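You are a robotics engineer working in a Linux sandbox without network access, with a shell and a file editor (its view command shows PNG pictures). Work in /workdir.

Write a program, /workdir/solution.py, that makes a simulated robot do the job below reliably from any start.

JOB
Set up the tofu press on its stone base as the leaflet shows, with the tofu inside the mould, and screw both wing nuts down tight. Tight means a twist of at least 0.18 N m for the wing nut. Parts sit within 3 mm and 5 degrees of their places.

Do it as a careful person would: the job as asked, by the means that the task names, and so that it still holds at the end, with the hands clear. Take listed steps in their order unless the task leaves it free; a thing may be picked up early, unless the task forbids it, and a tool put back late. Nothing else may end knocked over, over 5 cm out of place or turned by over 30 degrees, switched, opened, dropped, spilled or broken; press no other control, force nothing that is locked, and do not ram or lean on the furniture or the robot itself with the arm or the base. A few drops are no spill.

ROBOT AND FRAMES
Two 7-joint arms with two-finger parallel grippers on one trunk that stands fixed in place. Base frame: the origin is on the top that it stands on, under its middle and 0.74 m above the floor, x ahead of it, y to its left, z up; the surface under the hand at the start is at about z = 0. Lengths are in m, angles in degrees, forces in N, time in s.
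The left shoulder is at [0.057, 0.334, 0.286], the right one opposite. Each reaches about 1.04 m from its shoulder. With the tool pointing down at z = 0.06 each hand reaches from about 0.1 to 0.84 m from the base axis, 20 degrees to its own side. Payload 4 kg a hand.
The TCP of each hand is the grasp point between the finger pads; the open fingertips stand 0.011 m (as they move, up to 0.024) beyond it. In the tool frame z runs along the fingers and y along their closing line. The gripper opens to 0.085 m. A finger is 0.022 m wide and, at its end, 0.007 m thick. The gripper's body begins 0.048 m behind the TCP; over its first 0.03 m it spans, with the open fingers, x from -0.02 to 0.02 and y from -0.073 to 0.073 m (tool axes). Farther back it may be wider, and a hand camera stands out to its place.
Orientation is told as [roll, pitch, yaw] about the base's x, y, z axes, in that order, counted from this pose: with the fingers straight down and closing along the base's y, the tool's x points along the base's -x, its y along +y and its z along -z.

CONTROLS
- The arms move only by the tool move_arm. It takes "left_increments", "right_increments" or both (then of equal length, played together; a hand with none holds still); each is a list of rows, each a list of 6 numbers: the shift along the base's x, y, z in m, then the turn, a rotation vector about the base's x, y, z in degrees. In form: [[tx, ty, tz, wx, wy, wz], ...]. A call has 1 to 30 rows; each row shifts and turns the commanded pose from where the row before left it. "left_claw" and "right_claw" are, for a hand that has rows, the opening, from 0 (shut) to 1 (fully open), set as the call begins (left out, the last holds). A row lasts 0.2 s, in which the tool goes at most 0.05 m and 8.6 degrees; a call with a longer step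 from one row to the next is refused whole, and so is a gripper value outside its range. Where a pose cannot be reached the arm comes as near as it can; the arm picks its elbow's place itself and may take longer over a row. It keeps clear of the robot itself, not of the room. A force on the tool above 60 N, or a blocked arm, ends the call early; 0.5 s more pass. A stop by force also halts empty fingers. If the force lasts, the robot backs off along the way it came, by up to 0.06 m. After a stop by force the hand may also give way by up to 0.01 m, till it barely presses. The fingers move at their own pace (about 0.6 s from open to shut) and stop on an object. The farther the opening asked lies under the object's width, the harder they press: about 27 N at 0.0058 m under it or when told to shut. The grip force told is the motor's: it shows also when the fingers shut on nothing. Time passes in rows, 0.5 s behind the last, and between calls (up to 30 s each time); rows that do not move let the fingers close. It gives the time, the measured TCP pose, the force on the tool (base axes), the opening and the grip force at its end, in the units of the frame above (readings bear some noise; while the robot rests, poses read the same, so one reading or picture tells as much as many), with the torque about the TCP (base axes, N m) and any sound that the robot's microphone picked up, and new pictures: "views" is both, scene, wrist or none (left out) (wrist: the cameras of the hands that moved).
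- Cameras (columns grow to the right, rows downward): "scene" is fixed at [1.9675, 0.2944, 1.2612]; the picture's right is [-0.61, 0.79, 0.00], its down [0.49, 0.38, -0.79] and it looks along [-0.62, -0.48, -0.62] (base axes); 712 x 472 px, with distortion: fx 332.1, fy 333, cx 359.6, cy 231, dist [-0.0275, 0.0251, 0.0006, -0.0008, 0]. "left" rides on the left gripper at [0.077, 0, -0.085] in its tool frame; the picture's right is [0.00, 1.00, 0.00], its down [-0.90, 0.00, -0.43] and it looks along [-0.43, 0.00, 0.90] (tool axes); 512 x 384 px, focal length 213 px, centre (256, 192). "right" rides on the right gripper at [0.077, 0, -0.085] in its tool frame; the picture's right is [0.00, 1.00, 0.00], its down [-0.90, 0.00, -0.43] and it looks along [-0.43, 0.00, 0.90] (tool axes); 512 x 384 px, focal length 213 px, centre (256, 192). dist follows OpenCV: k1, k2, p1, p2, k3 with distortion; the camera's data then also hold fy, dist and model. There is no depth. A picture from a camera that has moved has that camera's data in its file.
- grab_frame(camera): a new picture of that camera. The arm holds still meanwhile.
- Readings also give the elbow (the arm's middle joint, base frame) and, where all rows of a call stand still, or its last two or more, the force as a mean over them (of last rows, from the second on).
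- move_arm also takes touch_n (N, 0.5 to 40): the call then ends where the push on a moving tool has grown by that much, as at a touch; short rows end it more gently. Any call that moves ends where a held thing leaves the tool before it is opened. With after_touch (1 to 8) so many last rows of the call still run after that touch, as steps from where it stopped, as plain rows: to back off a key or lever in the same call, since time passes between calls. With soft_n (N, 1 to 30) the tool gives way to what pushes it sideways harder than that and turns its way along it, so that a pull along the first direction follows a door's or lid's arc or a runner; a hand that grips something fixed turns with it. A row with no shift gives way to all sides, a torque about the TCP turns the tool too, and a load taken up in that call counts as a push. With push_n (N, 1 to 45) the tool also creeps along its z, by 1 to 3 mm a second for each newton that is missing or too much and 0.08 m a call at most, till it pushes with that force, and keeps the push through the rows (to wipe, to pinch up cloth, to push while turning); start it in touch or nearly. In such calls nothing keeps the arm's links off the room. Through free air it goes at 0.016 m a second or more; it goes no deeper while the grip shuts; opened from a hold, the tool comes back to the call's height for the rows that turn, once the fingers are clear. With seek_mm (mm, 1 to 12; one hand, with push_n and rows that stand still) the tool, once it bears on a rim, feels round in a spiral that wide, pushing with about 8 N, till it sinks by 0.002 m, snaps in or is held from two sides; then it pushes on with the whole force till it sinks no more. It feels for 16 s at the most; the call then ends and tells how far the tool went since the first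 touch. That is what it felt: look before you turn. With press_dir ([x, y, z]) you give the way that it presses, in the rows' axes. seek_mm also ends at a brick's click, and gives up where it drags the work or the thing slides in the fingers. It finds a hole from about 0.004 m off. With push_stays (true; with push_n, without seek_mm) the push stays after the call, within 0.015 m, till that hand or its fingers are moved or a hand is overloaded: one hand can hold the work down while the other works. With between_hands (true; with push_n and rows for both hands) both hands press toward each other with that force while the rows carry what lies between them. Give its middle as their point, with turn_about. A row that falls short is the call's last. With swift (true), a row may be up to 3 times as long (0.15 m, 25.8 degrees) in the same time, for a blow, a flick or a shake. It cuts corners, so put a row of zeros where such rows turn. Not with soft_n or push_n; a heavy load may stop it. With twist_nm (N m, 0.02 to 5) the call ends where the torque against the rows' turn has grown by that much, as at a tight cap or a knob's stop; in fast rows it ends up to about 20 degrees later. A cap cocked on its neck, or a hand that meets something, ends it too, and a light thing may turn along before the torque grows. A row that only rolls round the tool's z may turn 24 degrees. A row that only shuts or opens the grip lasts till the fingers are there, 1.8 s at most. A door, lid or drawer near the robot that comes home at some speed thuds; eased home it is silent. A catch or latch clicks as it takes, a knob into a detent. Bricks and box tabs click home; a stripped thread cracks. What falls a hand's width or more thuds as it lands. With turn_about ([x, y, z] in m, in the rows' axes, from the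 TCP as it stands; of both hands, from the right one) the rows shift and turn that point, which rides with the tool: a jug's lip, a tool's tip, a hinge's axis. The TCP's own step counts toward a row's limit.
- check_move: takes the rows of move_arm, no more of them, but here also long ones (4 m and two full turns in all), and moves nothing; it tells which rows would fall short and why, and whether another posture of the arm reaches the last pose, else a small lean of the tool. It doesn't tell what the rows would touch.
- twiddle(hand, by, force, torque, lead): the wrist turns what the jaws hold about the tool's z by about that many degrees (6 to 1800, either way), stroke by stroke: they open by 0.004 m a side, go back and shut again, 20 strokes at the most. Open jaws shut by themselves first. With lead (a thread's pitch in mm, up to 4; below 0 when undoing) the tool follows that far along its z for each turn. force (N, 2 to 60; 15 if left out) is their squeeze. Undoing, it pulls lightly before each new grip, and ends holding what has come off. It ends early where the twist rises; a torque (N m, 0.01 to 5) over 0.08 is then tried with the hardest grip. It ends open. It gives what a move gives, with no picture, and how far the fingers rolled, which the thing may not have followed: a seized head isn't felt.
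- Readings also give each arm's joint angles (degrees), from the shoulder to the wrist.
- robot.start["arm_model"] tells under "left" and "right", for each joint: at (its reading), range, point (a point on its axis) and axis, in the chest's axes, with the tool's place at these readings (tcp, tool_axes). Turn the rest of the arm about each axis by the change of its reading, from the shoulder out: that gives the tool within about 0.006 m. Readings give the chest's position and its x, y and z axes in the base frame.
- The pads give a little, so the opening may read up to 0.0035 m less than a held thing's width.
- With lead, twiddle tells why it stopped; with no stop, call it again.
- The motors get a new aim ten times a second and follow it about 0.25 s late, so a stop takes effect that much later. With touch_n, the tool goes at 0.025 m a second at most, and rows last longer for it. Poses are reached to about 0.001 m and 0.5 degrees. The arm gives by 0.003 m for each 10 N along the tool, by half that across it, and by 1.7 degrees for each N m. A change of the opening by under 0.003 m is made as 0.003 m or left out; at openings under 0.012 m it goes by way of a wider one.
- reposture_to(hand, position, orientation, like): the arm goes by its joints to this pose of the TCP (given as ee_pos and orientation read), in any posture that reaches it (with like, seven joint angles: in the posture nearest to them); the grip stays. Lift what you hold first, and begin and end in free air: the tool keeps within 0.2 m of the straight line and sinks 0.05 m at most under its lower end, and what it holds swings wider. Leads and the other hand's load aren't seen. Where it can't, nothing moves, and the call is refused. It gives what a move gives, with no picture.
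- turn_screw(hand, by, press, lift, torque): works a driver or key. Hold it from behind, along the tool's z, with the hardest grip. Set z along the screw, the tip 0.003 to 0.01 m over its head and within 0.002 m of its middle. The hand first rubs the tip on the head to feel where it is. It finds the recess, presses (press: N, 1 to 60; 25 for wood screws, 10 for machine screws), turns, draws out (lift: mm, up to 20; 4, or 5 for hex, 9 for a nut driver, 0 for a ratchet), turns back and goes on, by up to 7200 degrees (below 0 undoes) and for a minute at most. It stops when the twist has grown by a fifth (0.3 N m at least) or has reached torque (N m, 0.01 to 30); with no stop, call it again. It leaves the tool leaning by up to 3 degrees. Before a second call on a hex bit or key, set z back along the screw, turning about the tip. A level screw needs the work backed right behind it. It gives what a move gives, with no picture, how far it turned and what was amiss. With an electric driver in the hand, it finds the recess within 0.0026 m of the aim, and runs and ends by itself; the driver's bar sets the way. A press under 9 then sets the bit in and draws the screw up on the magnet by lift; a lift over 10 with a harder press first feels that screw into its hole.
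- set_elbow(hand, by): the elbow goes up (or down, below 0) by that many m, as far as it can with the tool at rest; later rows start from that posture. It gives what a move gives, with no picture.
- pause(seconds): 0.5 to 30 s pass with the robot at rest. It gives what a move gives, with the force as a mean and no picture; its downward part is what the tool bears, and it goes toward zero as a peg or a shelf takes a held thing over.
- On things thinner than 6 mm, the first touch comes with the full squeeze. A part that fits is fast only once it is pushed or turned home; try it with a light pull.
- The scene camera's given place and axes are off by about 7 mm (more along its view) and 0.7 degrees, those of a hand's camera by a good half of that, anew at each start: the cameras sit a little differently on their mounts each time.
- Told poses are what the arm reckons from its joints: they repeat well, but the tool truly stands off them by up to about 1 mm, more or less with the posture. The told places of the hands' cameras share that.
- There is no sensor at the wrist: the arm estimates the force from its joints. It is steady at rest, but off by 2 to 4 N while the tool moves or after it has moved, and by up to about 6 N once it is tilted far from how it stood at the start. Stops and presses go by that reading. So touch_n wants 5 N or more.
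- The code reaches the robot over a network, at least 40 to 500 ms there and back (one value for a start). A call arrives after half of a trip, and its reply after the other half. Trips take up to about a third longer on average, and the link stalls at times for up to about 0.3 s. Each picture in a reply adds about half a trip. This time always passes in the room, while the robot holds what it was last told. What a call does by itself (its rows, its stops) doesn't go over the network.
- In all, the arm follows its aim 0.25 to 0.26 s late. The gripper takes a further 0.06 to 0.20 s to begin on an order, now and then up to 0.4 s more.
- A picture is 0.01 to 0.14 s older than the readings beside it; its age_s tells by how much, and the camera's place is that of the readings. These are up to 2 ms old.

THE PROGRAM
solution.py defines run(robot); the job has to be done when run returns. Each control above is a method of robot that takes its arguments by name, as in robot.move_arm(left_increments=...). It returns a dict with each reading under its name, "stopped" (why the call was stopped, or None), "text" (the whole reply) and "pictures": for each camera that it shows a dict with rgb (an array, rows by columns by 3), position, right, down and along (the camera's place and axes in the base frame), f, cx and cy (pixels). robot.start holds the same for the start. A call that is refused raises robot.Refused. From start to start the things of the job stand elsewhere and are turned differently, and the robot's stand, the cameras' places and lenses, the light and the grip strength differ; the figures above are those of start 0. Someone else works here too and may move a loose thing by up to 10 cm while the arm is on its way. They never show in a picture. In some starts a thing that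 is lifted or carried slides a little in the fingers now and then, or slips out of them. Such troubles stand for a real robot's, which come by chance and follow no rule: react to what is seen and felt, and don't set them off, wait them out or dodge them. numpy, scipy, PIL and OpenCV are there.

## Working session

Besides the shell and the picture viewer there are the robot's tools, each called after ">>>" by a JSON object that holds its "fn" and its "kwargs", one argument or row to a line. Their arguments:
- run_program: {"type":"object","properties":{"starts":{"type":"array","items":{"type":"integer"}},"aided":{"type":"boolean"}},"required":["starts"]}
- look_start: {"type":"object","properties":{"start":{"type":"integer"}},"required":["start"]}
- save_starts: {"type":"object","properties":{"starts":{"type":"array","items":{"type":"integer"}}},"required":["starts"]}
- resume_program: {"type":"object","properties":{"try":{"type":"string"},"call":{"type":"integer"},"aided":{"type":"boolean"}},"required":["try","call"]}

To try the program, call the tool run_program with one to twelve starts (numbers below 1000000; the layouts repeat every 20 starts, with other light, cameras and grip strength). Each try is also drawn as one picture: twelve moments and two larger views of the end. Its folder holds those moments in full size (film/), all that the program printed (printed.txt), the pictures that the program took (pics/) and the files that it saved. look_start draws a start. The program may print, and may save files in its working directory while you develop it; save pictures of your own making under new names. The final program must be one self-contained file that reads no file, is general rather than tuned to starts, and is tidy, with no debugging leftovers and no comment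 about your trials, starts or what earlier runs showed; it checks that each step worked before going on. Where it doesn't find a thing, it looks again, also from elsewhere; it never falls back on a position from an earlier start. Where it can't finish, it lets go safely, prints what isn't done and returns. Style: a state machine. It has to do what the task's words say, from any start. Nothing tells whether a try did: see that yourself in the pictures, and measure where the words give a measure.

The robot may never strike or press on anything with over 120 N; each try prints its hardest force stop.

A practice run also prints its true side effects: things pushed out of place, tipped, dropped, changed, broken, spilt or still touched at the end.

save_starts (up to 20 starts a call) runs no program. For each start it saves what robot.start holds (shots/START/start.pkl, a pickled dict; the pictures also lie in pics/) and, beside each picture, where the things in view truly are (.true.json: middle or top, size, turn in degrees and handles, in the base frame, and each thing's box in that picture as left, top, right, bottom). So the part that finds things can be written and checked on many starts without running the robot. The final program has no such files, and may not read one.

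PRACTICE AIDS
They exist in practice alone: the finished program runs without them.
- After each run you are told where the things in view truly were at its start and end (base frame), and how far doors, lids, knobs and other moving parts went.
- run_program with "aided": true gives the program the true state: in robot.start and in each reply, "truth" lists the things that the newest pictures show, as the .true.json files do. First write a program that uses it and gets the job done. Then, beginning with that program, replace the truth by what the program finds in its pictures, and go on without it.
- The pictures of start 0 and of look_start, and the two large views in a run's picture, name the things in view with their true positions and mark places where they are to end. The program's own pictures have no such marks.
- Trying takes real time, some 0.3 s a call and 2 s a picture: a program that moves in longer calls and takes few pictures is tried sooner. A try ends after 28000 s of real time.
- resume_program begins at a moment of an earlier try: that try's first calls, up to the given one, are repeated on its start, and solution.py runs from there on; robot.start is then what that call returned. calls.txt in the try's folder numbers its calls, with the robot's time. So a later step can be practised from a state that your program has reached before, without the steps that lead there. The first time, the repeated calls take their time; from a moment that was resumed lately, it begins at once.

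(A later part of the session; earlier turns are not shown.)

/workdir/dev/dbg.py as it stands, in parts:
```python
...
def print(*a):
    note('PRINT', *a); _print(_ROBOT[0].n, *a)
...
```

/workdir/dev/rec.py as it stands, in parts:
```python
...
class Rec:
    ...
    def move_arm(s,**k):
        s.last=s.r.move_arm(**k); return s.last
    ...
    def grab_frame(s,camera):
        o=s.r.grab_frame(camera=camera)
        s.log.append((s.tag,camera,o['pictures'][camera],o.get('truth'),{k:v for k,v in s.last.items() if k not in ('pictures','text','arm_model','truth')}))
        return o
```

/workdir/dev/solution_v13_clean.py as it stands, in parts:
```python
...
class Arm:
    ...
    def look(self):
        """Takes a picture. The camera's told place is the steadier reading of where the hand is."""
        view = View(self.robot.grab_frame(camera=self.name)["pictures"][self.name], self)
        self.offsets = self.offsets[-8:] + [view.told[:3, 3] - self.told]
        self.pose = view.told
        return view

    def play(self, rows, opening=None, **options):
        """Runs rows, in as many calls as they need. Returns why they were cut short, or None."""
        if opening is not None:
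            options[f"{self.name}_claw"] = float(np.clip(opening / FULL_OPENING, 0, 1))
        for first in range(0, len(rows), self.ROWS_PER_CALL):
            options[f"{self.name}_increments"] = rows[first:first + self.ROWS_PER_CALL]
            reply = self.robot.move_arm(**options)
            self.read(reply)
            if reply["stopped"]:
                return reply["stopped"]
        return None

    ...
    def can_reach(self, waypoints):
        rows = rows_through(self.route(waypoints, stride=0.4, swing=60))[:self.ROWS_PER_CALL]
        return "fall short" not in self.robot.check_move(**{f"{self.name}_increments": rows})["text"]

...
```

>>> {"fn": "run_program", "kwargs": {
  "starts": [327,328,329,330,331,332,333]
}}

```text
start 327: the program ran to its end; ended at 1627 s after 1034 calls; force stops 0; side effects: none; picture: runs/070_start327/film.png
truly, at the start (base frame, m): stone press base middle [0.515, 0.017, 0.076], turned -36.0 degrees; drain board middle [0.618, -0.279, 0.019], turned 94.0 degrees; block of tofu middle [0.509, -0.336, 0.023], turned 94.0 degrees; pressing board middle [0.429, -0.341, 0.024], turned 94.0 degrees; round pressure block middle [0.515, -0.206, 0.023], turned 121.0 degrees; press crossbar middle [0.525, 0.4, 0.02], turned -180.0 degrees; long mould board middle [0.54, 0.28, 0.035], turned 90.0 degrees; short mould board middle [0.64, 0.28, 0.035], turned 90.0 degrees; long mould board middle [0.49, 0.28, 0.035], turned 90.0 degrees; short mould board middle [0.59, 0.28, 0.035], turned 90.0 degrees; wing nut middle [0.39, -0.188, 0.014], turned 100.0 degrees; wing nut middle [0.436, 0.211, 0.014], turned -141.0 degrees; tofu tray middle [0.538, -0.284, 0.007], turned 94.0 degrees; mould board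 tray middle [0.525, 0.315, 0.009], turned 90.0 degrees; tofu press leaflet middle [0.248, -0.018, 0.133], turned 91.0 degrees
truly, at the end (base frame, m): stone press base middle [0.515, 0.017, 0.076], turned -36.0 degrees; drain board middle [0.516, 0.017, 0.036], turned 144.0 degrees; pressing board middle [0.516, 0.017, 0.093], turned 144.0 degrees; round pressure block middle [0.516, 0.017, 0.102], turned 136.0 degrees; press crossbar middle [0.516, 0.016, 0.127], turned 144.0 degrees; long mould board middle [0.496, -0.01, 0.06], turned 144.0 degrees; short mould board middle [0.561, -0.016, 0.06], turned 54.0 degrees; long mould board middle [0.536, 0.044, 0.06], turned 144.0 degrees; short mould board middle [0.472, 0.05, 0.06], turned 54.0 degrees; wing nut middle [0.431, 0.078, 0.146], turned 52.0 degrees; wing nut middle [0.599, -0.044, 0.146], turned -167.0 degrees; patchwork cloth middle [0.32, 0.583, 0.024], its own corners [[0.317, 0.595, 0.006], [0.35, 0.699, 0.006], [0.291, 0.547, 0.031], [0.352, 0.53, 0.014]], 15% lying open; flat bamboo basket middle [0.345, 0.595, 0.018], turned 90.0 degrees; mould board tray middle [0.525, 0.315, 0.009], turned 90.0 degrees; tofu tray middle [0.542, -0.286, 0.007], turned 94.0 degrees
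The press is set up and both nuts are tight.

start 328: the program ran to its end; ended at 2280 s after 1158 calls; force stops 0; side effects: none; picture: runs/070_start328/film.png
truly, at the start (base frame, m): stone press base middle [0.523, -0.082, 0.076], turned -176.0 degrees; drain board middle [0.617, -0.351, 0.019], turned 88.0 degrees; block of tofu middle [0.503, -0.397, 0.023], turned 88.0 degrees; pressing board middle [0.422, -0.393, 0.024], turned 88.0 degrees; round pressure block middle [0.513, -0.252, 0.023], turned -131.0 degrees; press crossbar middle [0.525, 0.3, 0.02], turned -180.0 degrees; long mould board middle [0.54, 0.18, 0.035], turned 90.0 degrees; short mould board middle [0.64, 0.18, 0.035], turned 90.0 degrees; long mould board middle [0.49, 0.18, 0.035], turned 90.0 degrees; short mould board middle [0.59, 0.18, 0.035], turned 90.0 degrees; wing nut middle [0.335, -0.337, 0.009], turned -59.0 degrees; wing nut middle [0.396, 0.146, 0.014], turned 176.0 degrees; tofu tray middle [0.537, -0.348, 0.007], turned 88.0 degrees; tofu press leaflet middle [0.24, -0.072, 0.133], turned 89.0 degrees; mould board tray middle [0.525, 0.215, 0.009], turned 90.0 degrees
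truly, at the end (base frame, m): stone press base middle [0.523, -0.083, 0.076], turned -176.0 degrees; drain board middle [0.523, -0.083, 0.036], turned 4.0 degrees; pressing board middle [0.524, -0.084, 0.093], turned 3.0 degrees; round pressure block middle [0.523, -0.084, 0.102], turned -123.0 degrees; press crossbar middle [0.524, -0.083, 0.127], turned -177.0 degrees; long mould board middle [0.521, -0.049, 0.06], turned -177.0 degrees; short mould board middle [0.578, -0.081, 0.06], turned 94.0 degrees; long mould board middle [0.525, -0.117, 0.06], turned -177.0 degrees; short mould board middle [0.468, -0.086, 0.06], turned 94.0 degrees; wing nut middle [0.419, -0.089, 0.146], turned -11.0 degrees; wing nut middle [0.627, -0.076, 0.146], turned 148.0 degrees; patchwork cloth middle [0.32, 0.483, 0.024], its own corners [[0.317, 0.495, 0.006], [0.35, 0.599, 0.006], [0.291, 0.447, 0.031], [0.352, 0.43, 0.014]], 15% lying open; flat bamboo basket middle [0.345, 0.495, 0.018], turned 90.0 degrees; tofu tray middle [0.537, -0.348, 0.007], turned 88.0 degrees; mould board tray middle [0.525, 0.215, 0.009], turned 90.0 degrees
wing nut: the right hand did not reach its goal (stopped in row 8 (right hand): the held thing left the tool; the commanded pose is now the measured one)
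wing nut: the left hand did not reach its goal (stopped in row 8 (left hand): the held thing left the tool; the commanded pose is now the measured one)
The press is set up and both nuts are tight.

start 329: the program ran to its end; ended at 1689 s after 982 calls; force stops 0; side effects: none; picture: runs/070_start329/film.png
truly, at the start (base frame, m): stone press base middle [0.522, 0.015, 0.076], turned -62.0 degrees; drain board middle [0.574, -0.282, 0.019], turned 91.0 degrees; block of tofu middle [0.463, -0.335, 0.023], turned 91.0 degrees; pressing board middle [0.376, -0.216, 0.024], turned -92.0 degrees; round pressure block middle [0.477, -0.214, 0.023], turned -2.0 degrees; press crossbar middle [0.45, 0.406, 0.02], turned -180.0 degrees; long mould board middle [0.49, 0.28, 0.035], turned 90.0 degrees; short mould board middle [0.59, 0.28, 0.035], turned 90.0 degrees; long mould board middle [0.44, 0.28, 0.035], turned 90.0 degrees; short mould board middle [0.54, 0.28, 0.035], turned 90.0 degrees; wing nut middle [0.272, -0.292, 0.009], turned 71.0 degrees; wing nut middle [0.34, 0.326, 0.014], turned 10.0 degrees; mould board tray middle [0.475, 0.315, 0.009], turned 90.0 degrees; tofu press leaflet middle [0.189, 0.013, 0.133], turned 88.0 degrees; tofu tray middle [0.494, -0.284, 0.007], turned 91.0 degrees
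truly, at the end (base frame, m): stone press base middle [0.522, 0.015, 0.076], turned -62.0 degrees; drain board middle [0.522, 0.015, 0.036], turned 118.0 degrees; pressing board middle [0.523, 0.016, 0.093], turned -62.0 degrees; round pressure block middle [0.522, 0.016, 0.102], turned -12.0 degrees; press crossbar middle [0.521, 0.015, 0.127], turned 118.0 degrees; long mould board middle [0.492, -0.001, 0.06], turned 118.0 degrees; short mould board middle [0.548, -0.034, 0.06], turned 28.0 degrees; long mould board middle [0.552, 0.031, 0.06], turned 118.0 degrees; short mould board middle [0.497, 0.064, 0.06], turned 28.0 degrees; wing nut middle [0.473, 0.107, 0.146], turned 41.0 degrees; wing nut middle [0.571, -0.076, 0.146], turned -39.0 degrees; patchwork cloth middle [0.271, 0.583, 0.024], its own corners [[0.268, 0.595, 0.006], [0.3, 0.699, 0.006], [0.241, 0.546, 0.031], [0.302, 0.53, 0.014]], 15% lying open; flat bamboo basket middle [0.295, 0.595, 0.018], turned 90.0 degrees; mould board tray middle [0.475, 0.315, 0.009], turned 90.0 degrees; tofu tray middle [0.494, -0.284, 0.007], turned 91.0 degrees
The press is set up and both nuts are tight.

start 330: the program ran to its end; ended at 2077 s after 1003 calls; force stops 0; side effects: none; picture: runs/070_start330/film.png
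truly, at the start (base frame, m): stone press base middle [0.536, 0.008, 0.076], turned 2.0 degrees; drain board middle [0.609, -0.268, 0.019], turned 89.0 degrees; block of tofu middle [0.496, -0.317, 0.023], turned 89.0 degrees; pressing board middle [0.415, -0.316, 0.024], turned 89.0 degrees; round pressure block middle [0.511, -0.168, 0.023], turned -144.0 degrees; press crossbar middle [0.603, 0.413, 0.02], turned -11.0 degrees; long mould board middle [0.54, 0.28, 0.035], turned 90.0 degrees; short mould board middle [0.64, 0.28, 0.035], turned 90.0 degrees; long mould board middle [0.49, 0.28, 0.035], turned 90.0 degrees; short mould board middle [0.59, 0.28, 0.035], turned 90.0 degrees; wing nut middle [0.3, -0.316, 0.009], turned 174.0 degrees; wing nut middle [0.438, 0.355, 0.014], turned 26.0 degrees; tofu press leaflet middle [0.243, 0.043, 0.133], turned 89.0 degrees; mould board tray middle [0.525, 0.315, 0.009], turned 90.0 degrees; tofu tray middle [0.529, -0.267, 0.007], turned 89.0 degrees; patchwork cloth middle [0.321, 0.583, 0.024], its own corners [[0.318, 0.595, 0.006], [0.35, 0.699, 0.006], [0.291, 0.546, 0.031], [0.352, 0.53, 0.014]], 15% lying open
truly, at the end (base frame, m): stone press base middle [0.536, 0.008, 0.076], turned 2.0 degrees; drain board middle [0.536, 0.008, 0.036], turned 2.0 degrees; block of tofu middle [0.536, 0.008, 0.056], turned 2.0 degrees; pressing board middle [0.537, 0.009, 0.093], turned 2.0 degrees; round pressure block middle [0.537, 0.009, 0.102], turned -136.0 degrees; press crossbar middle [0.535, 0.008, 0.127], turned 2.0 degrees; long mould board middle [0.535, 0.042, 0.06], turned -177.0 degrees; short mould board middle [0.591, 0.01, 0.06], turned 93.0 degrees; long mould board middle [0.538, -0.026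, 0.06], turned -177.0 degrees; short mould board middle [0.481, 0.005, 0.06], turned 93.0 degrees; wing nut middle [0.64, 0.012, 0.146], turned 150.0 degrees; wing nut middle [0.433, 0.004, 0.146], turned -33.0 degrees; patchwork cloth middle [0.321, 0.583, 0.024], its own corners [[0.318, 0.595, 0.006], [0.35, 0.699, 0.006], [0.291, 0.546, 0.031], [0.352, 0.53, 0.014]], 15% lying open; flat bamboo basket middle [0.345, 0.595, 0.018], turned 90.0 degrees; mould board tray middle [0.525, 0.315, 0.009], turned 90.0 degrees; tofu tray middle [0.529, -0.267, 0.007], turned 89.0 degrees
tofu: the right hand did not reach its goal (stopped in row 18 (right hand): the held thing left the tool; the commanded pose is now the measured one)
The press is set up and both nuts are tight.

start 331: the program ran to its end; ended at 1691 s after 975 calls; force stops 0; side effects: none; picture: runs/070_start331/film.png
truly, at the start (base frame, m): stone press base middle [0.501, 0.067, 0.076], turned -145.0 degrees; drain board middle [0.584, -0.218, 0.019], turned 90.0 degrees; block of tofu middle [0.472, -0.268, 0.023], turned 90.0 degrees; pressing board middle [0.391, -0.268, 0.024], turned 90.0 degrees; round pressure block middle [0.49, -0.175, 0.023], turned 2.0 degrees; press crossbar middle [0.475, 0.45, 0.02], turned -180.0 degrees; long mould board middle [0.49, 0.33, 0.035], turned 90.0 degrees; short mould board middle [0.59, 0.33, 0.035], turned 90.0 degrees; long mould board middle [0.44, 0.33, 0.035], turned 90.0 degrees; short mould board middle [0.54, 0.33, 0.035], turned 90.0 degrees; wing nut middle [0.361, -0.146, 0.014], turned -175.0 degrees; wing nut middle [0.342, 0.308, 0.014], turned -135.0 degrees; tofu press leaflet middle [0.189, -0.041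, 0.133], turned 93.0 degrees; mould board tray middle [0.475, 0.365, 0.009], turned 90.0 degrees; tofu tray middle [0.504, -0.218, 0.007], turned 90.0 degrees
truly, at the end (base frame, m): stone press base middle [0.501, 0.067, 0.076], turned -145.0 degrees; drain board middle [0.501, 0.068, 0.036], turned 35.0 degrees; pressing board middle [0.501, 0.068, 0.093], turned 35.0 degrees; round pressure block middle [0.501, 0.068, 0.102], turned -19.0 degrees; press crossbar middle [0.501, 0.067, 0.127], turned -145.0 degrees; long mould board middle [0.52, 0.039, 0.06], turned 35.0 degrees; short mould board middle [0.546, 0.098, 0.06], turned 124.0 degrees; long mould board middle [0.482, 0.095, 0.06], turned 35.0 degrees; short mould board middle [0.456, 0.036, 0.06], turned 124.0 degrees; wing nut middle [0.587, 0.126, 0.146], turned 137.0 degrees; wing nut middle [0.415, 0.008, 0.146], turned -145.0 degrees; mould board tray middle [0.475, 0.365, 0.009], turned 90.0 degrees; patchwork cloth middle [0.27, 0.633, 0.024], its own corners [[0.267, 0.645, 0.006], [0.3, 0.749, 0.006], [0.241, 0.596, 0.031], [0.301, 0.58, 0.014]], 15% lying open; flat bamboo basket middle [0.295, 0.645, 0.018], turned 90.0 degrees; tofu tray middle [0.504, -0.218, 0.007], turned 90.0 degrees
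The press is set up and both nuts are tight.

start 332: the program ran to its end; ended at 1662 s after 976 calls; force stops 0; side effects: none; picture: runs/070_start332/film.png
truly, at the start (base frame, m): stone press base middle [0.58, -0.03, 0.076], turned 38.0 degrees; drain board middle [0.61, -0.321, 0.019], turned 92.0 degrees; block of tofu middle [0.499, -0.374, 0.023], turned 92.0 degrees; pressing board middle [0.409, -0.346, 0.024], turned -94.0 degrees; round pressure block middle [0.493, -0.254, 0.023], turned 92.0 degrees; press crossbar middle [0.525, 0.35, 0.02], turned -180.0 degrees; long mould board middle [0.54, 0.23, 0.035], turned 90.0 degrees; short mould board middle [0.64, 0.23, 0.035], turned 90.0 degrees; long mould board middle [0.49, 0.23, 0.035], turned 90.0 degrees; short mould board middle [0.59, 0.23, 0.035], turned 90.0 degrees; wing nut middle [0.325, -0.33, 0.009], turned 67.0 degrees; wing nut middle [0.32, 0.262, 0.009], turned 139.0 degrees; tofu press leaflet middle [0.24, -0.03, 0.133], turned 90.0 degrees; mould board tray middle [0.525, 0.265, 0.009], turned 90.0 degrees; tofu tray middle [0.53, -0.323, 0.007], turned 92.0 degrees; patchwork cloth middle [0.32, 0.533, 0.024], its own corners [[0.317, 0.545, 0.006], [0.35, 0.649, 0.006], [0.291, 0.497, 0.031], [0.352, 0.48, 0.014]], 15% lying open
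truly, at the end (base frame, m): stone press base middle [0.58, -0.03, 0.076], turned 37.0 degrees; drain board middle [0.58, -0.03, 0.036], turned 37.0 degrees; block of tofu middle [0.58, -0.03, 0.056], turned 37.0 degrees; pressing board middle [0.58, -0.03, 0.093], turned -143.0 degrees; round pressure block middle [0.58, -0.03, 0.102], turned 75.0 degrees; press crossbar middle [0.58, -0.03, 0.127], turned -142.0 degrees; long mould board middle [0.601, -0.058, 0.06], turned 37.0 degrees; short mould board middle [0.536, -0.064, 0.06], turned 127.0 degrees; long mould board middle [0.56, -0.004, 0.06], turned 37.0 degrees; short mould board middle [0.624, 0.002, 0.06], turned 127.0 degrees; wing nut middle [0.663, 0.033, 0.146], turned 19.0 degrees; wing nut middle [0.498, -0.093, 0.146], turned 102.0 degrees; patchwork cloth middle [0.32, 0.533, 0.024], its own corners [[0.317, 0.545, 0.006], [0.35, 0.649, 0.006], [0.291, 0.497, 0.031], [0.352, 0.48, 0.014]], 15% lying open; flat bamboo basket middle [0.345, 0.545, 0.018], turned 90.0 degrees; tofu tray middle [0.53, -0.323, 0.007], turned 92.0 degrees; mould board tray middle [0.525, 0.265, 0.009], turned 90.0 degrees
drain board: the fingers met something
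The press is set up and both nuts are tight.

start 333: the program ran to its end; ended at 2021 s after 1040 calls; force stops 0; side effects: tofu curd broken; picture: runs/070_start333/film.png
truly, at the start (base frame, m): stone press base middle [0.532, 0.034, 0.076], turned -12.0 degrees; drain board middle [0.605, -0.225, 0.019], turned 90.0 degrees; block of tofu middle [0.493, -0.275, 0.023], turned 90.0 degrees; pressing board middle [0.412, -0.275, 0.024], turned 90.0 degrees; round pressure block middle [0.49, -0.155, 0.023], turned 90.0 degrees; press crossbar middle [0.535, 0.44, 0.02], turned -1.0 degrees; long mould board middle [0.54, 0.33, 0.035], turned 90.0 degrees; short mould board middle [0.64, 0.33, 0.035], turned 90.0 degrees; long mould board middle [0.49, 0.33, 0.035], turned 90.0 degrees; short mould board middle [0.59, 0.33, 0.035], turned 90.0 degrees; wing nut middle [0.307, -0.191, 0.009], turned -88.0 degrees; wing nut middle [0.427, 0.306, 0.014], turned -169.0 degrees; tofu tray middle [0.525, -0.225, 0.007], turned 90.0 degrees; mould board tray middle [0.525, 0.365, 0.009], turned 90.0 degrees; tofu press leaflet middle [0.244, 0.069, 0.133], turned 90.0 degrees; patchwork cloth middle [0.321, 0.633, 0.024], its own corners [[0.318, 0.645, 0.006], [0.35, 0.749, 0.006], [0.291, 0.596, 0.031], [0.352, 0.58, 0.014]], 15% lying open
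truly, at the end (base frame, m): stone press base middle [0.532, 0.034, 0.076], turned -13.0 degrees; drain board middle [0.533, 0.034, 0.036], turned -12.0 degrees; pressing board middle [0.533, 0.034, 0.093], turned 167.0 degrees; round pressure block middle [0.533, 0.034, 0.102], turned 84.0 degrees; press crossbar middle [0.533, 0.034, 0.127], turned -12.0 degrees; long mould board middle [0.54, 0.067, 0.06], turned 167.0 degrees; short mould board middle [0.479, 0.046, 0.06], turned 78.0 degrees; long mould board middle [0.526, 0.0, 0.06], turned 167.0 degrees; short mould board middle [0.587, 0.021, 0.06], turned 78.0 degrees; wing nut middle [0.634, 0.011, 0.146], turned -134.0 degrees; wing nut middle [0.431, 0.057, 0.146], turned 162.0 degrees; patchwork cloth middle [0.321, 0.633, 0.024], its own corners [[0.318, 0.645, 0.006], [0.35, 0.749, 0.006], [0.291, 0.596, 0.031], [0.352, 0.58, 0.014]], 15% lying open; mould board tray middle [0.525, 0.365, 0.009], turned 90.0 degrees; flat bamboo basket middle [0.345, 0.645, 0.018], turned 90.0 degrees; tofu tray middle [0.525, -0.225, 0.007], turned 90.0 degrees
pressing board: it is not where it was seen
The press is set up and both nuts are tight.
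```

```bash
cd /workdir; cat runs/070_start333/printed.txt; awk '$2<=420' runs/070_start333/calls.txt | awk '{ if ($4!=p) {if (p!="") printf "%s:%s%d t%d | ", s, p, n, t0; s=$1; n=0; t0=$2}; p=$4; n++}' | sed 's/check_move/C/g; s/move_arm/M/g; s/grab_frame/G/g' | fold -w 200; echo; ls runs/070_start333/pics | grep png | sort -n | head -90 | tr '\n' ' '; grep -n -i "tofu" src/b_models.py src/g_parts.py src/f_bench.py src/d_search.py src/c_vision.py
```

```text
pressing board: it is not where it was seen
The press is set up and both nuts are tight.
1:C1 t0 | 2:M2 t4 | 4:reposture_to1 t11 | 5:C1 t12 | 6:M1 t15 | 7:G1 t15 | 8:C1 t16 | 9:M1 t19 | 10:G1 t19 | 11:C1 t19 | 12:M1 t22 | 13:G1 t23 | 14:C1 t25 | 15:M1 t29 | 16:G1 t30 | 17:C1 t30 | 18:M1 t
34 | 19:G1 t34 | 20:C1 t35 | 21:M1 t38 | 22:G1 t38 | 23:C1 t39 | 24:M1 t43 | 25:G1 t43 | 26:C1 t44 | 27:M1 t47 | 28:G1 t47 | 29:C1 t47 | 30:M1 t51 | 31:G1 t51 | 32:C1 t63 | 33:M2 t67 | 35:reposture_to
1 t74 | 36:C1 t74 | 37:M1 t78 | 38:G1 t78 | 39:C1 t78 | 40:M1 t81 | 41:G1 t82 | 42:C1 t82 | 43:M1 t85 | 44:G1 t85 | 45:C1 t87 | 46:M1 t92 | 47:G1 t92 | 48:C1 t93 | 49:M1 t96 | 50:G1 t97 | 51:C1 t97 | 
52:M1 t101 | 53:G1 t101 | 54:C1 t102 | 55:M1 t105 | 56:G1 t106 | 57:C1 t106 | 58:M1 t109 | 59:G1 t109 | 60:C1 t110 | 61:M1 t113 | 62:G1 t113 | 63:C1 t128 | 64:M1 t131 | 65:C1 t132 | 66:M1 t136 | 67:G1
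 t137 | 68:C1 t137 | 69:M1 t141 | 70:G1 t142 | 71:C1 t144 | 72:M1 t150 | 73:G1 t150 | 74:M4 t152 | 78:G1 t157 | 79:M1 t159 | 80:C1 t160 | 81:M2 t166 | 83:C1 t168 | 84:M2 t175 | 86:G2 t178 | 88:M1 t181
 | 89:G2 t181 | 91:M1 t183 | 92:G2 t184 | 94:M1 t186 | 95:G2 t186 | 97:M1 t188 | 98:G2 t189 | 100:M1 t191 | 101:G2 t191 | 103:M1 t194 | 104:G2 t194 | 106:M2 t197 | 108:C1 t199 | 109:M2 t206 | 111:C1 t
209 | 112:M1 t211 | 113:G1 t211 | 114:C1 t212 | 115:M1 t216 | 116:G1 t216 | 117:C1 t217 | 118:M1 t220 | 119:G1 t220 | 120:C1 t221 | 121:M1 t225 | 122:G1 t226 | 123:C1 t227 | 124:M1 t232 | 125:G1 t233 
| 126:M13 t234 | 139:G1 t250 | 140:M1 t252 | 141:C1 t252 | 142:M1 t257 | 143:C1 t258 | 144:M2 t265 | 146:G2 t267 | 148:M1 t270 | 149:G2 t271 | 151:M1 t273 | 152:G2 t273 | 154:M2 t276 | 156:C1 t278 | 1
57:M2 t285 | 159:C1 t287 | 160:M1 t290 | 161:G1 t290 | 162:C1 t291 | 163:M1 t294 | 164:G1 t295 | 165:C1 t296 | 166:M1 t301 | 167:C1 t301 | 168:M1 t305 | 169:G1 t305 | 170:C1 t306 | 171:M1 t310 | 172:G
1 t310 | 173:C1 t312 | 174:M1 t317 | 175:G1 t318 | 176:M4 t319 | 180:G1 t324 | 181:M1 t326 | 182:C1 t327 | 183:M1 t332 | 184:C1 t332 | 185:M2 t339 | 187:G2 t341 | 189:M1 t345 | 190:G2 t345 | 192:M1 t3
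48 | 193:G2 t348 | 195:M1 t350 | 196:G2 t350 | 198:M1 t353 | 199:G2 t353 | 201:M1 t355 | 202:G2 t355 | 204:M1 t358 | 205:G2 t358 | 207:M1 t360 | 208:G2 t360 | 210:M1 t363 | 211:G2 t363 | 213:M1 t365 |
 214:G2 t366 | 216:M1 t368 | 217:G2 t369 | 219:M2 t371 | 221:C1 t373 | 222:M2 t380 | 224:C1 t382 | 225:M1 t385 | 226:G1 t386 | 227:C1 t386 | 228:M1 t390 | 229:G1 t390 | 230:C1 t391 | 231:M1 t394 | 232
:G1 t394 | 233:C1 t395 | 234:M1 t399 | 235:G1 t400 | 236:C1 t401 | 237:M1 t406 | 238:G1 t407 | 239:M4 t408 | 243:G1 t414 | 244:M1 t415 | 
000_left.png 000_right.png 000_scene.png 009_right.png 013_right.png 016_right.png 020_right.png 024_right.png 028_right.png 031_right.png 035_right.png 039_right.png 049_left.png 053_left.png 056_left.png 061_left.png 064_left.png 068_left.png 072_left.png 075_left.png 079_left.png 086_right.png 089_right.png 093_right.png 099_right.png 109_right.png 110_left.png 112_right.png 113_left.png 115_right.png 116_left.png 118_right.png 119_left.png 122_right.png 123_left.png 125_right.png 126_left.png 128_right.png 129_left.png 139_right.png 142_right.png 145_right.png 149_right.png 152_right.png 167_right.png 176_right.png 177_left.png 179_right.png 180_left.png 182_right.png 183_left.png 192_right.png 195_right.png 201_left.png 204_left.png 208_left.png 213_left.png 221_left.png 222_right.png 224_left.png 225_right.png 227_left.png 228_right.png 230_left.png 231_right.png 233_left.png 234_right.png 236_left.png 237_right.png 240_left.png 241_right.png 243_left.png 244_right.png 246_left.png 247_right.png 249_left.png 250_right.png 252_left.png 253_right.png 262_left.png 265_left.png 268_left.png 271_left.png 275_left.png 280_left.png 287_left.png 288_right.png 290_left.png 291_right.png 293_left.png src/b_models.py:40:def model_tofu(width=52):
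src/b_models.py:66:    "tofu": model_tofu,
src/g_parts.py:5:ORDER = ["drain board", "tofu", "long board", "long board", "short board", "short board",
src/g_parts.py:10:FITS = {"drain board": Fit((6,), 1.5), "tofu": Fit((1,), 1.5), "long board": Fit((20, 12, 8), 1.0),
src/g_parts.py:65:            depth = min(height - 1.5, 26 if kind == "tofu" else 14) - shallower
src/g_parts.py:99:    if kind == "tofu":
src/g_parts.py:122:    elif kind == "tofu":
src/g_parts.py:139:        places = [flat_pose(middle(ends)[0], middle(sides)[1], bench.seated("tofu")[0][2, 3] + 36 * MM, yaw)]
src/f_bench.py:8:LOOKS = {"base": Look(ANY, ANY, ANY), "tofu": GREY, "leaflet": Look((-0.1, 0.2), (-0.15, 0.24), (0.7, 9)),
src/f_bench.py:16:         "pressing board": (0, 45, 90, 135, 180), "tofu": (0, 90), "block": (0, 90), "crossbar": (0, 90),
src/f_bench.py:18:MAY_UPEND = ("long board", "short board", "pressing board", "tofu")
src/f_bench.py:19:REVERSIBLE = ("tofu", "block", "crossbar")
```

View /workdir/runs/070_start333/film.png

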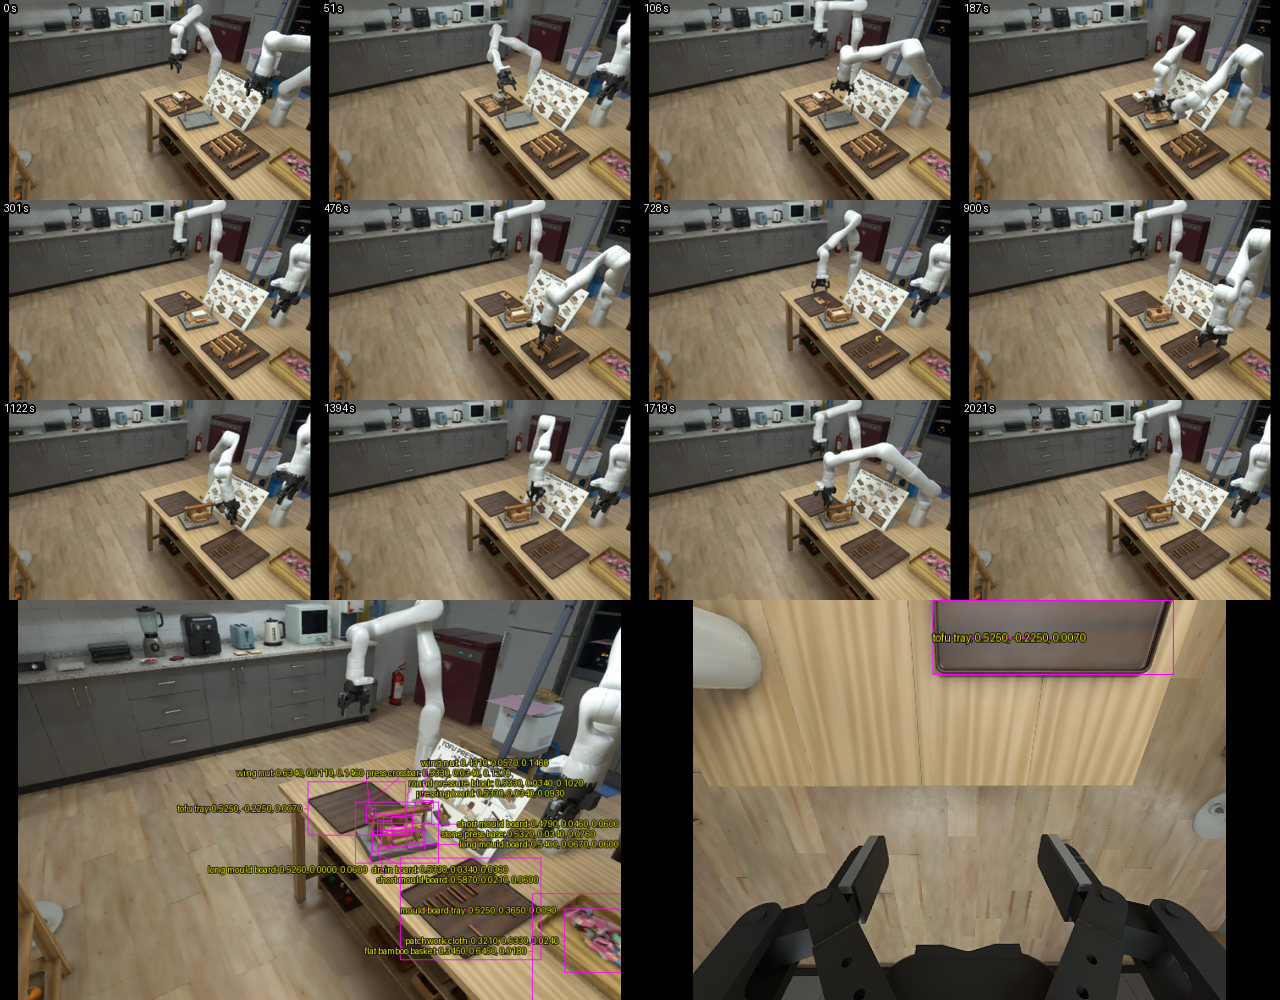

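```bash
cd /workdir && python - <<'E'
from PIL import Image, ImageDraw
ns=['149_right','152_right','167_right','176_right','177_left','182_right','183_left','192_right','195_right']
W=Image.new('RGB',(512*3,384*3))
for i,n in enumerate(ns):
    im=Image.open(f'runs/070_start333/pics/{n}.png').convert('RGB'); ImageDraw.Draw(im).text((4,4),n,fill=(255,255,0)); W.paste(im,(512*(i%3),384*(i//3)))
W.save('v/s.png')
E
cat runs/070_start333/pics/167_right.json | head -c 900; echo; grep -h -A1 -E "pick \['tofu'\]" runs/0[4-6]*/notes.txt | grep -E " pick [0-9]" | sed -E 's/ +/ /g; s/.*\] ([0-9.]+) ([0-9.-]+) \[.*/\1 \2/' | sort -n | tr '\n' ';'
```

```text
{"position": [0.4945, -0.2165, 0.1313], "right": [1.0, 0.0003, -0.0089], "down": [0.0026, -0.9629, 0.2698], "along": [-0.0085, -0.2698, -0.9629], "f": 213.2, "cx": 256.0, "cy": 192.0, "age_s": 0.044}
40.50 5.50;42.80 3.20;43.60 3.40;43.70 3.20;44.40 4.50;44.80 4.00;44.80 4.20;45.10 3.90;45.20 3.90;45.60 1.50;45.60 2.70;45.60 2.90;45.60 3.70;45.80 2.90;45.90 2.70;45.90 3.00;46.00 2.60;46.00 2.70;46.00 2.70;46.00 3.00;46.00 3.10;46.00 3.20;46.10 2.20;46.10 2.30;46.10 2.60;46.10 2.70;46.10 2.70;46.10 2.90;46.10 3.10;46.10 3.10;46.10 3.20;46.20 2.30;46.20 2.40;46.30 2.60;46.40 2.40;46.40 2.40;46.40 2.40;46.40 2.40;46.40 2.40;46.40 2.50;46.40 2.50;46.40 2.50;46.40 2.60;46.40 2.80;46.40 2.90;46.40 3.10;46.50 2.00;46.50 2.20;46.50 2.50;46.50 2.70;46.50 2.70;46.50 2.80;46.50 2.80;46.70 2.00;46.80 2.50;46.80 2.60;46.80 2.60;46.90 2.30;46.90 2.70;47.10 1.90;47.20 2.50;47.20 3.10;47.30 2.30;
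```

View /workdir/v/s.png

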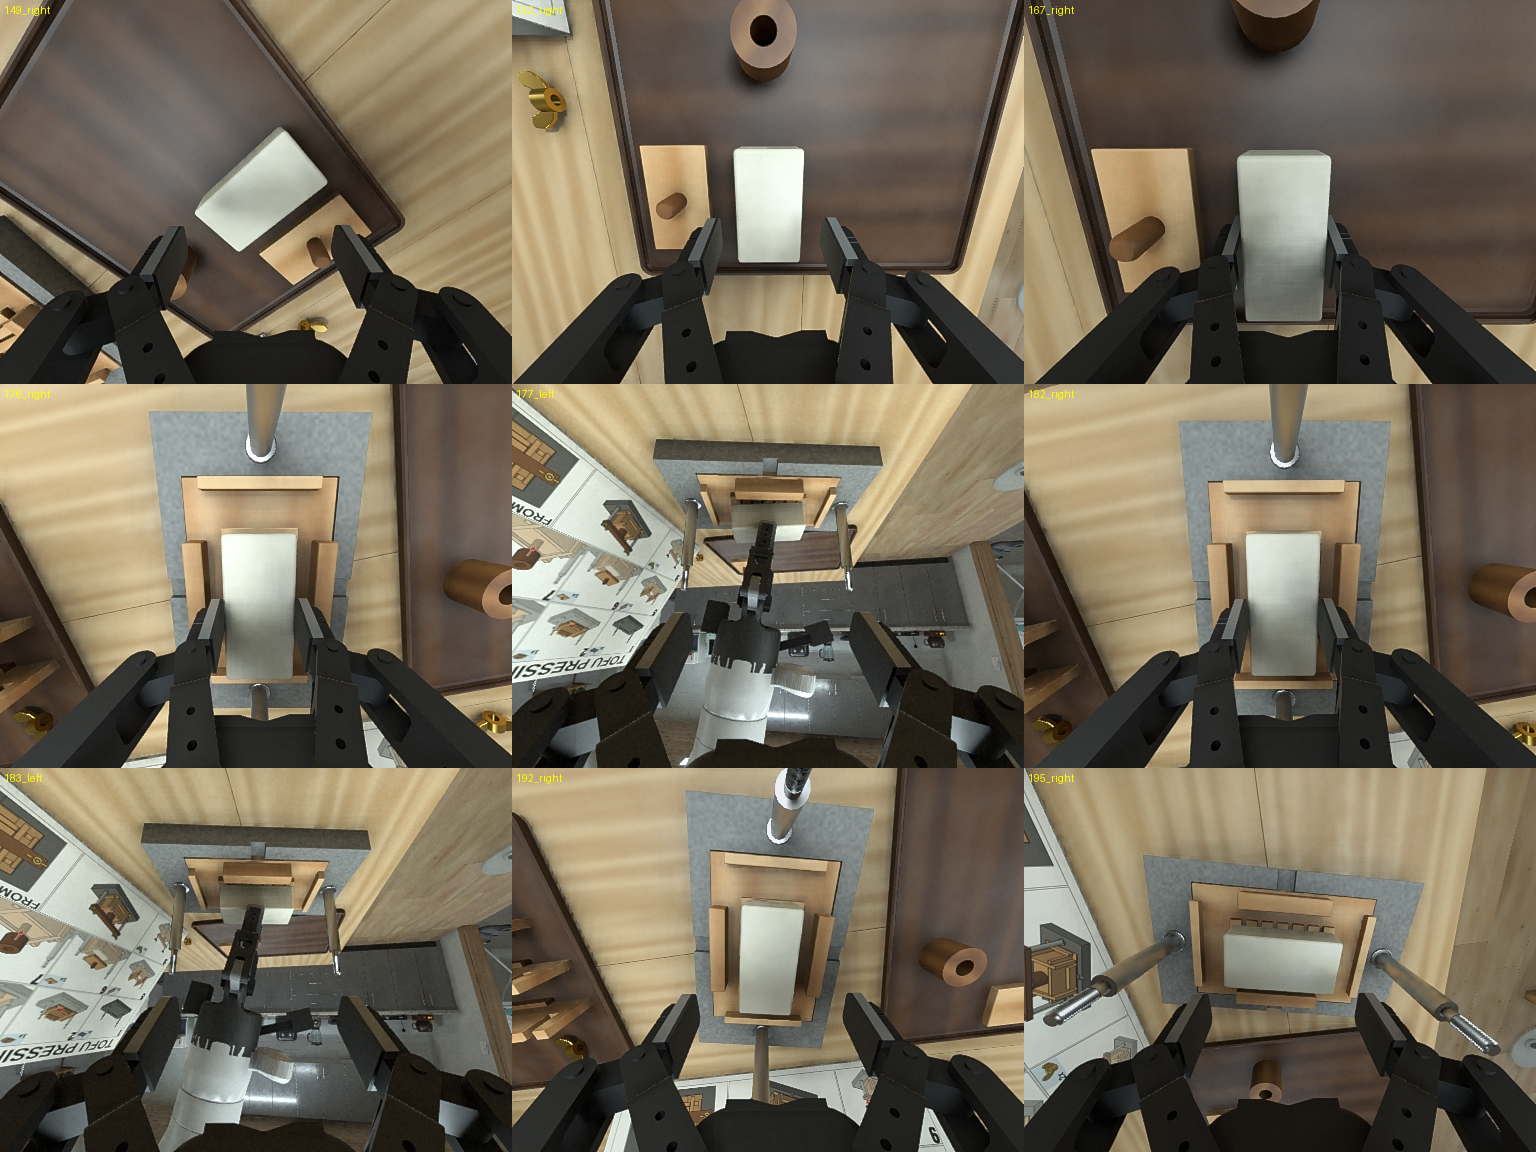

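```bash
cd /workdir && cat > solution.py <<'E'
import numpy as np
def run(robot):
    def op(w=None):
        k = {} if w is None else {"right_claw": w / 85}
        r = robot.move_arm(right_increments=[[0.0] * 6], **k)
        print("ask", w, "t", r["time"], "open", r["right_grip_width"] * 1000, "sq", r["right_grasp_force"], r["stopped"])
        return r["right_grip_width"] * 1000, r["right_grasp_force"]
    print(robot.start["right_grip_width"], robot.start["right_grasp_force"], robot.start["right_ee_pos"])
    w, s = op(45.6)
    w, s = op(w)
    m = [op() for _ in range(3)]
    w = m[-1][0]
    w, s = op(w - 3.1)
    w, s = op(w)
    m = [op() for _ in range(4)]
E
grep -n "FULL_OPENING =" -r src; sed -n 40,50p src/b_models.py; sed -n 50,104p src/g_parts.py; sed -n 122,142p runs/070_start333/calls.txt
```

```text
src/b_models.py:108:FULL_OPENING = 85
def model_tofu(width=52):
    return Shape([box(span(93.4), span(width - 0.6), (0, 35.5))])


def model_nut():
    hub = Solid([(*point, z) for diameter, z in ((17.6, 0), (15.5, 13)) for point in circle(diameter)])
    wings = [plate([(x * side, z) for x, z in WING], span(3)) for side in SIGNS]
    return Shape([hub] + wings, holes=[(8.4, 0, 13, 1), (8.4, 0, 0, -1)], spacing=1.5)


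def model_tray():
        found += top_grips(tips, NUT_SPAN, (0,), (90, 270), frame, cost=9)
    return found


def side_grips(kind, leans=(0,), shallower=0, cost=8):
    """Grips on a part's box, from all sides and at all places along them, for when it lies awkwardly."""
    shape = model(kind)
    solids = shape.solids[:1] if kind == "pressing board" else shape.solids
    corners = np.vstack([solid.corners for solid in solids]) / MM
    middle, size = (corners.max(0) + corners.min(0)) / 2, np.ptp(corners, axis=0)
    found = []
    for (across, up), sign in product(permutations(np.eye(3), 2), SIGNS):
        frame = np.c_[np.cross(across, up * sign), across, up * sign]
        length, width, height = size @ np.abs(frame)
        for offset in np.linspace(-1, 1, 1 + 2 * int(length / 32)) * max(length / 2 - 14, 0) * (length >= 32):
            depth = min(height - 1.5, 26 if kind == "tofu" else 14) - shallower
            if width < 70:
                tips = middle + frame @ (offset, 0, height / 2 - depth)
                found += top_grips(tips, width, leans, frame=frame, cost=cost + abs(offset) / 8, room=7)
    return found


@cache
def grips(kind):
    if kind == "wing nut":
        return nut_grips()
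    if kind == "block":
        frames = [turn(Z, yaw) @ LYING for yaw in range(0, 360, 20)]
        return usual_grips(kind) + [grip for frame in frames
                                    for grip in top_grips(frame @ (0, 0, -8) + 18 * Z, 36, (0,), frame=frame, cost=8)]
    return usual_grips(kind) + side_grips(kind)


@cache
def spare_grips(kind):
    """Further grips, that are only good for moving a part into the open."""
    if kind == "wing nut":
        return top_grips((0, 0, 7), 17.4, (0, 15, -15), frame=turn(X, 180), cost=9)
    if kind == "block":
        return top_grips((0, 0, 24), 42, (0, 15, -15, 30, -30), range(0, 360, 30), cost=9)
    return side_grips(kind, shallower=3, cost=10) + side_grips(kind, leans=(15, -15, 30, -30), cost=10)


def usual_grips(kind):
    all_round = range(0, 360, 30)
    if kind == "drain board":
        return [grip for side in SIGNS for offset, depth in ((0, 12.5), (0, 18), (25, 12.5), (-25, 12.5))
                for grip in top_grips((offset, 46.85 * side, depth), 13.7, (0, 10, -10), room=6,
                                      cost=depth - 12.5 + abs(offset) / 4)]
    if kind == "tofu":
        return top_grips((0, 0, 8), 52, (10, 20, 0, -15))
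    if kind == "long board":
        return top_grips((0, 0, 46.5), 10, (5, 12, -5, -12))
    if kind == "short board":
        return top_grips((0, 0, 46), 10, (5, 12, -5, -12, 18, -18))
122 226.0 s grab_frame
123 227.3 s check_move
124 232.9 s move_arm
125 233.3 s grab_frame
126 234.7 s move_arm
127 237.1 s move_arm
128 238.2 s move_arm
129 240.1 s move_arm
130 241.1 s move_arm
131 242.2 s move_arm
132 243.2 s move_arm
133 244.2 s move_arm
134 245.8 s move_arm
135 246.8 s move_arm
136 247.9 s move_arm
137 248.9 s move_arm
138 249.9 s move_arm
139 250.3 s grab_frame
140 252.2 s move_arm
141 252.6 s check_move
142 257.8 s move_arm
```

>>> {"fn": "resume_program", "kwargs": {
  "try": "070_start333",
  "call": 128,
  "aided": true
}}

```text
start 333: the program ran to its end; ended at 251 s after 11 calls; force stops 0; side effects: tofu curd broken; tofu curd is still touched; picture: runs/071_start333/film.png
truly, at the start (base frame, m): stone press base middle [0.532, 0.034, 0.076], turned -12.0 degrees; drain board middle [0.605, -0.225, 0.019], turned 90.0 degrees; block of tofu middle [0.493, -0.275, 0.023], turned 90.0 degrees; pressing board middle [0.412, -0.275, 0.024], turned 90.0 degrees; round pressure block middle [0.49, -0.155, 0.023], turned 90.0 degrees; press crossbar middle [0.535, 0.44, 0.02], turned -1.0 degrees; long mould board middle [0.54, 0.33, 0.035], turned 90.0 degrees; short mould board middle [0.64, 0.33, 0.035], turned 90.0 degrees; long mould board middle [0.49, 0.33, 0.035], turned 90.0 degrees; short mould board middle [0.59, 0.33, 0.035], turned 90.0 degrees; wing nut middle [0.307, -0.191, 0.009], turned -88.0 degrees; wing nut middle [0.427, 0.306, 0.014], turned -169.0 degrees; tofu tray middle [0.525, -0.225, 0.007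], turned 90.0 degrees; mould board tray middle [0.525, 0.365, 0.009], turned 90.0 degrees; tofu press leaflet middle [0.244, 0.069, 0.133], turned 90.0 degrees; patchwork cloth middle [0.321, 0.633, 0.024], its own corners [[0.318, 0.645, 0.006], [0.35, 0.749, 0.006], [0.291, 0.596, 0.031], [0.352, 0.58, 0.014]], 15% lying open
truly, at the end (base frame, m): stone press base middle [0.532, 0.034, 0.076], turned -12.0 degrees; drain board middle [0.533, 0.034, 0.036], turned -12.0 degrees; block of tofu middle [0.493, -0.275, 0.023], turned 90.0 degrees; pressing board middle [0.412, -0.275, 0.024], turned 90.0 degrees; round pressure block middle [0.49, -0.155, 0.023], turned 90.0 degrees; press crossbar middle [0.535, 0.44, 0.02], turned -1.0 degrees; long mould board middle [0.54, 0.33, 0.035], turned 90.0 degrees; short mould board middle [0.64, 0.33, 0.035], turned 90.0 degrees; long mould board middle [0.49, 0.33, 0.035], turned 90.0 degrees; short mould board middle [0.59, 0.33, 0.035], turned 90.0 degrees; wing nut middle [0.307, -0.191, 0.009], turned -88.0 degrees; wing nut middle [0.427, 0.306, 0.014], turned -169.0 degrees; tofu tray middle [0.525, -0.225, 0.007], turned 90.0 degrees; patchwork cloth middle [0.321, 0.633, 0.024], its own corners [[0.318, 0.645, 0.006], [0.35, 0.749, 0.006], [0.291, 0.596, 0.031], [0.352, 0.58, 0.014]], 15% lying open; mould board tray middle [0.525, 0.365, 0.009], turned 90.0 degrees; flat bamboo basket middle [0.345, 0.645, 0.018], turned 90.0 degrees
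0.0612 0.1 [0.4933, -0.279, 0.0355]
ask 45.6 t 240.1 open 46.0 sq 1.1 stopped in row 1 (right hand): the held thing left the tool; the commanded pose is now the measured one
ask 46.0 t 241.1 open 46.0 sq 0.6 None
ask None t 242.2 open 46.0 sq 0.5 None
ask None t 243.2 open 46.0 sq 0.3 None
ask None t 244.2 open 46.0 sq 1.0 None
ask 42.9 t 245.8 open 44.0 sq 0.9 stopped in row 1 (right hand): the held thing left the tool; the commanded pose is now the measured one
ask 44.0 t 246.8 open 43.6 sq 1.0 None
ask None t 247.9 open 43.6 sq 0.6 None
ask None t 248.9 open 43.6 sq 1.0 None
ask None t 249.9 open 43.6 sq 1.7 None
ask None t 251.0 open 43.6 sq 0.8 None
```

```bash
cd /workdir && cat > dev/tofu_head.py <<'E'
import numpy as np
def tools(robot):
    def size():
        o = robot.grab_frame(camera="right")
        t = [t for t in o["truth"] if "block of tofu" in t["name"]]
        return [(np.round(np.array(x["size"]) * 1000, 1).tolist(), np.round(np.array(x["centre"]) * 1000, 1).tolist()) for x in t]
    def op(w=None, rows=None, pic=False):
        k = {} if w is None else {"right_claw": w / 85}
        r = robot.move_arm(right_increments=rows or [[0.0] * 6], **k)
        print("ask", w, "t", r["time"], "open", round(r["right_grip_width"] * 1000, 1), "sq", r["right_grasp_force"], "F", r["right_ft_force"], "STOP" if r["stopped"] else "", size() if pic else "")
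        return r["right_grip_width"] * 1000, r["right_grasp_force"]
    return size, op
E
cat dev/tofu_head.py - > solution.py <<'E'
def run(robot):
    size, op = tools(robot)
    print(size())
    w, s = op(45.6, pic=True)
    w, s = op(w, pic=True)
    m = [op() for _ in range(5)]
    op(rows=[[0, 0, 0.006, 0, 0, 0]] * 4, pic=True)
    op(rows=[[0, 0, 0.02, 0, 0, 0]] * 4, pic=True)
    op(rows=[[0.02, 0, 0, 0, 0, 7]] * 4 + [[-0.02, 0, 0, 0, 0, -7]] * 4, pic=True)
    op(rows=[[0, 0, -0.026, 0, 0, 0]] * 4, pic=True)
    op(60, pic=True)
    op(pic=True)
    op(rows=[[0, 0, 0.02, 0, 0, 0]] * 4, pic=True)
E
```

```text
(no output)
```

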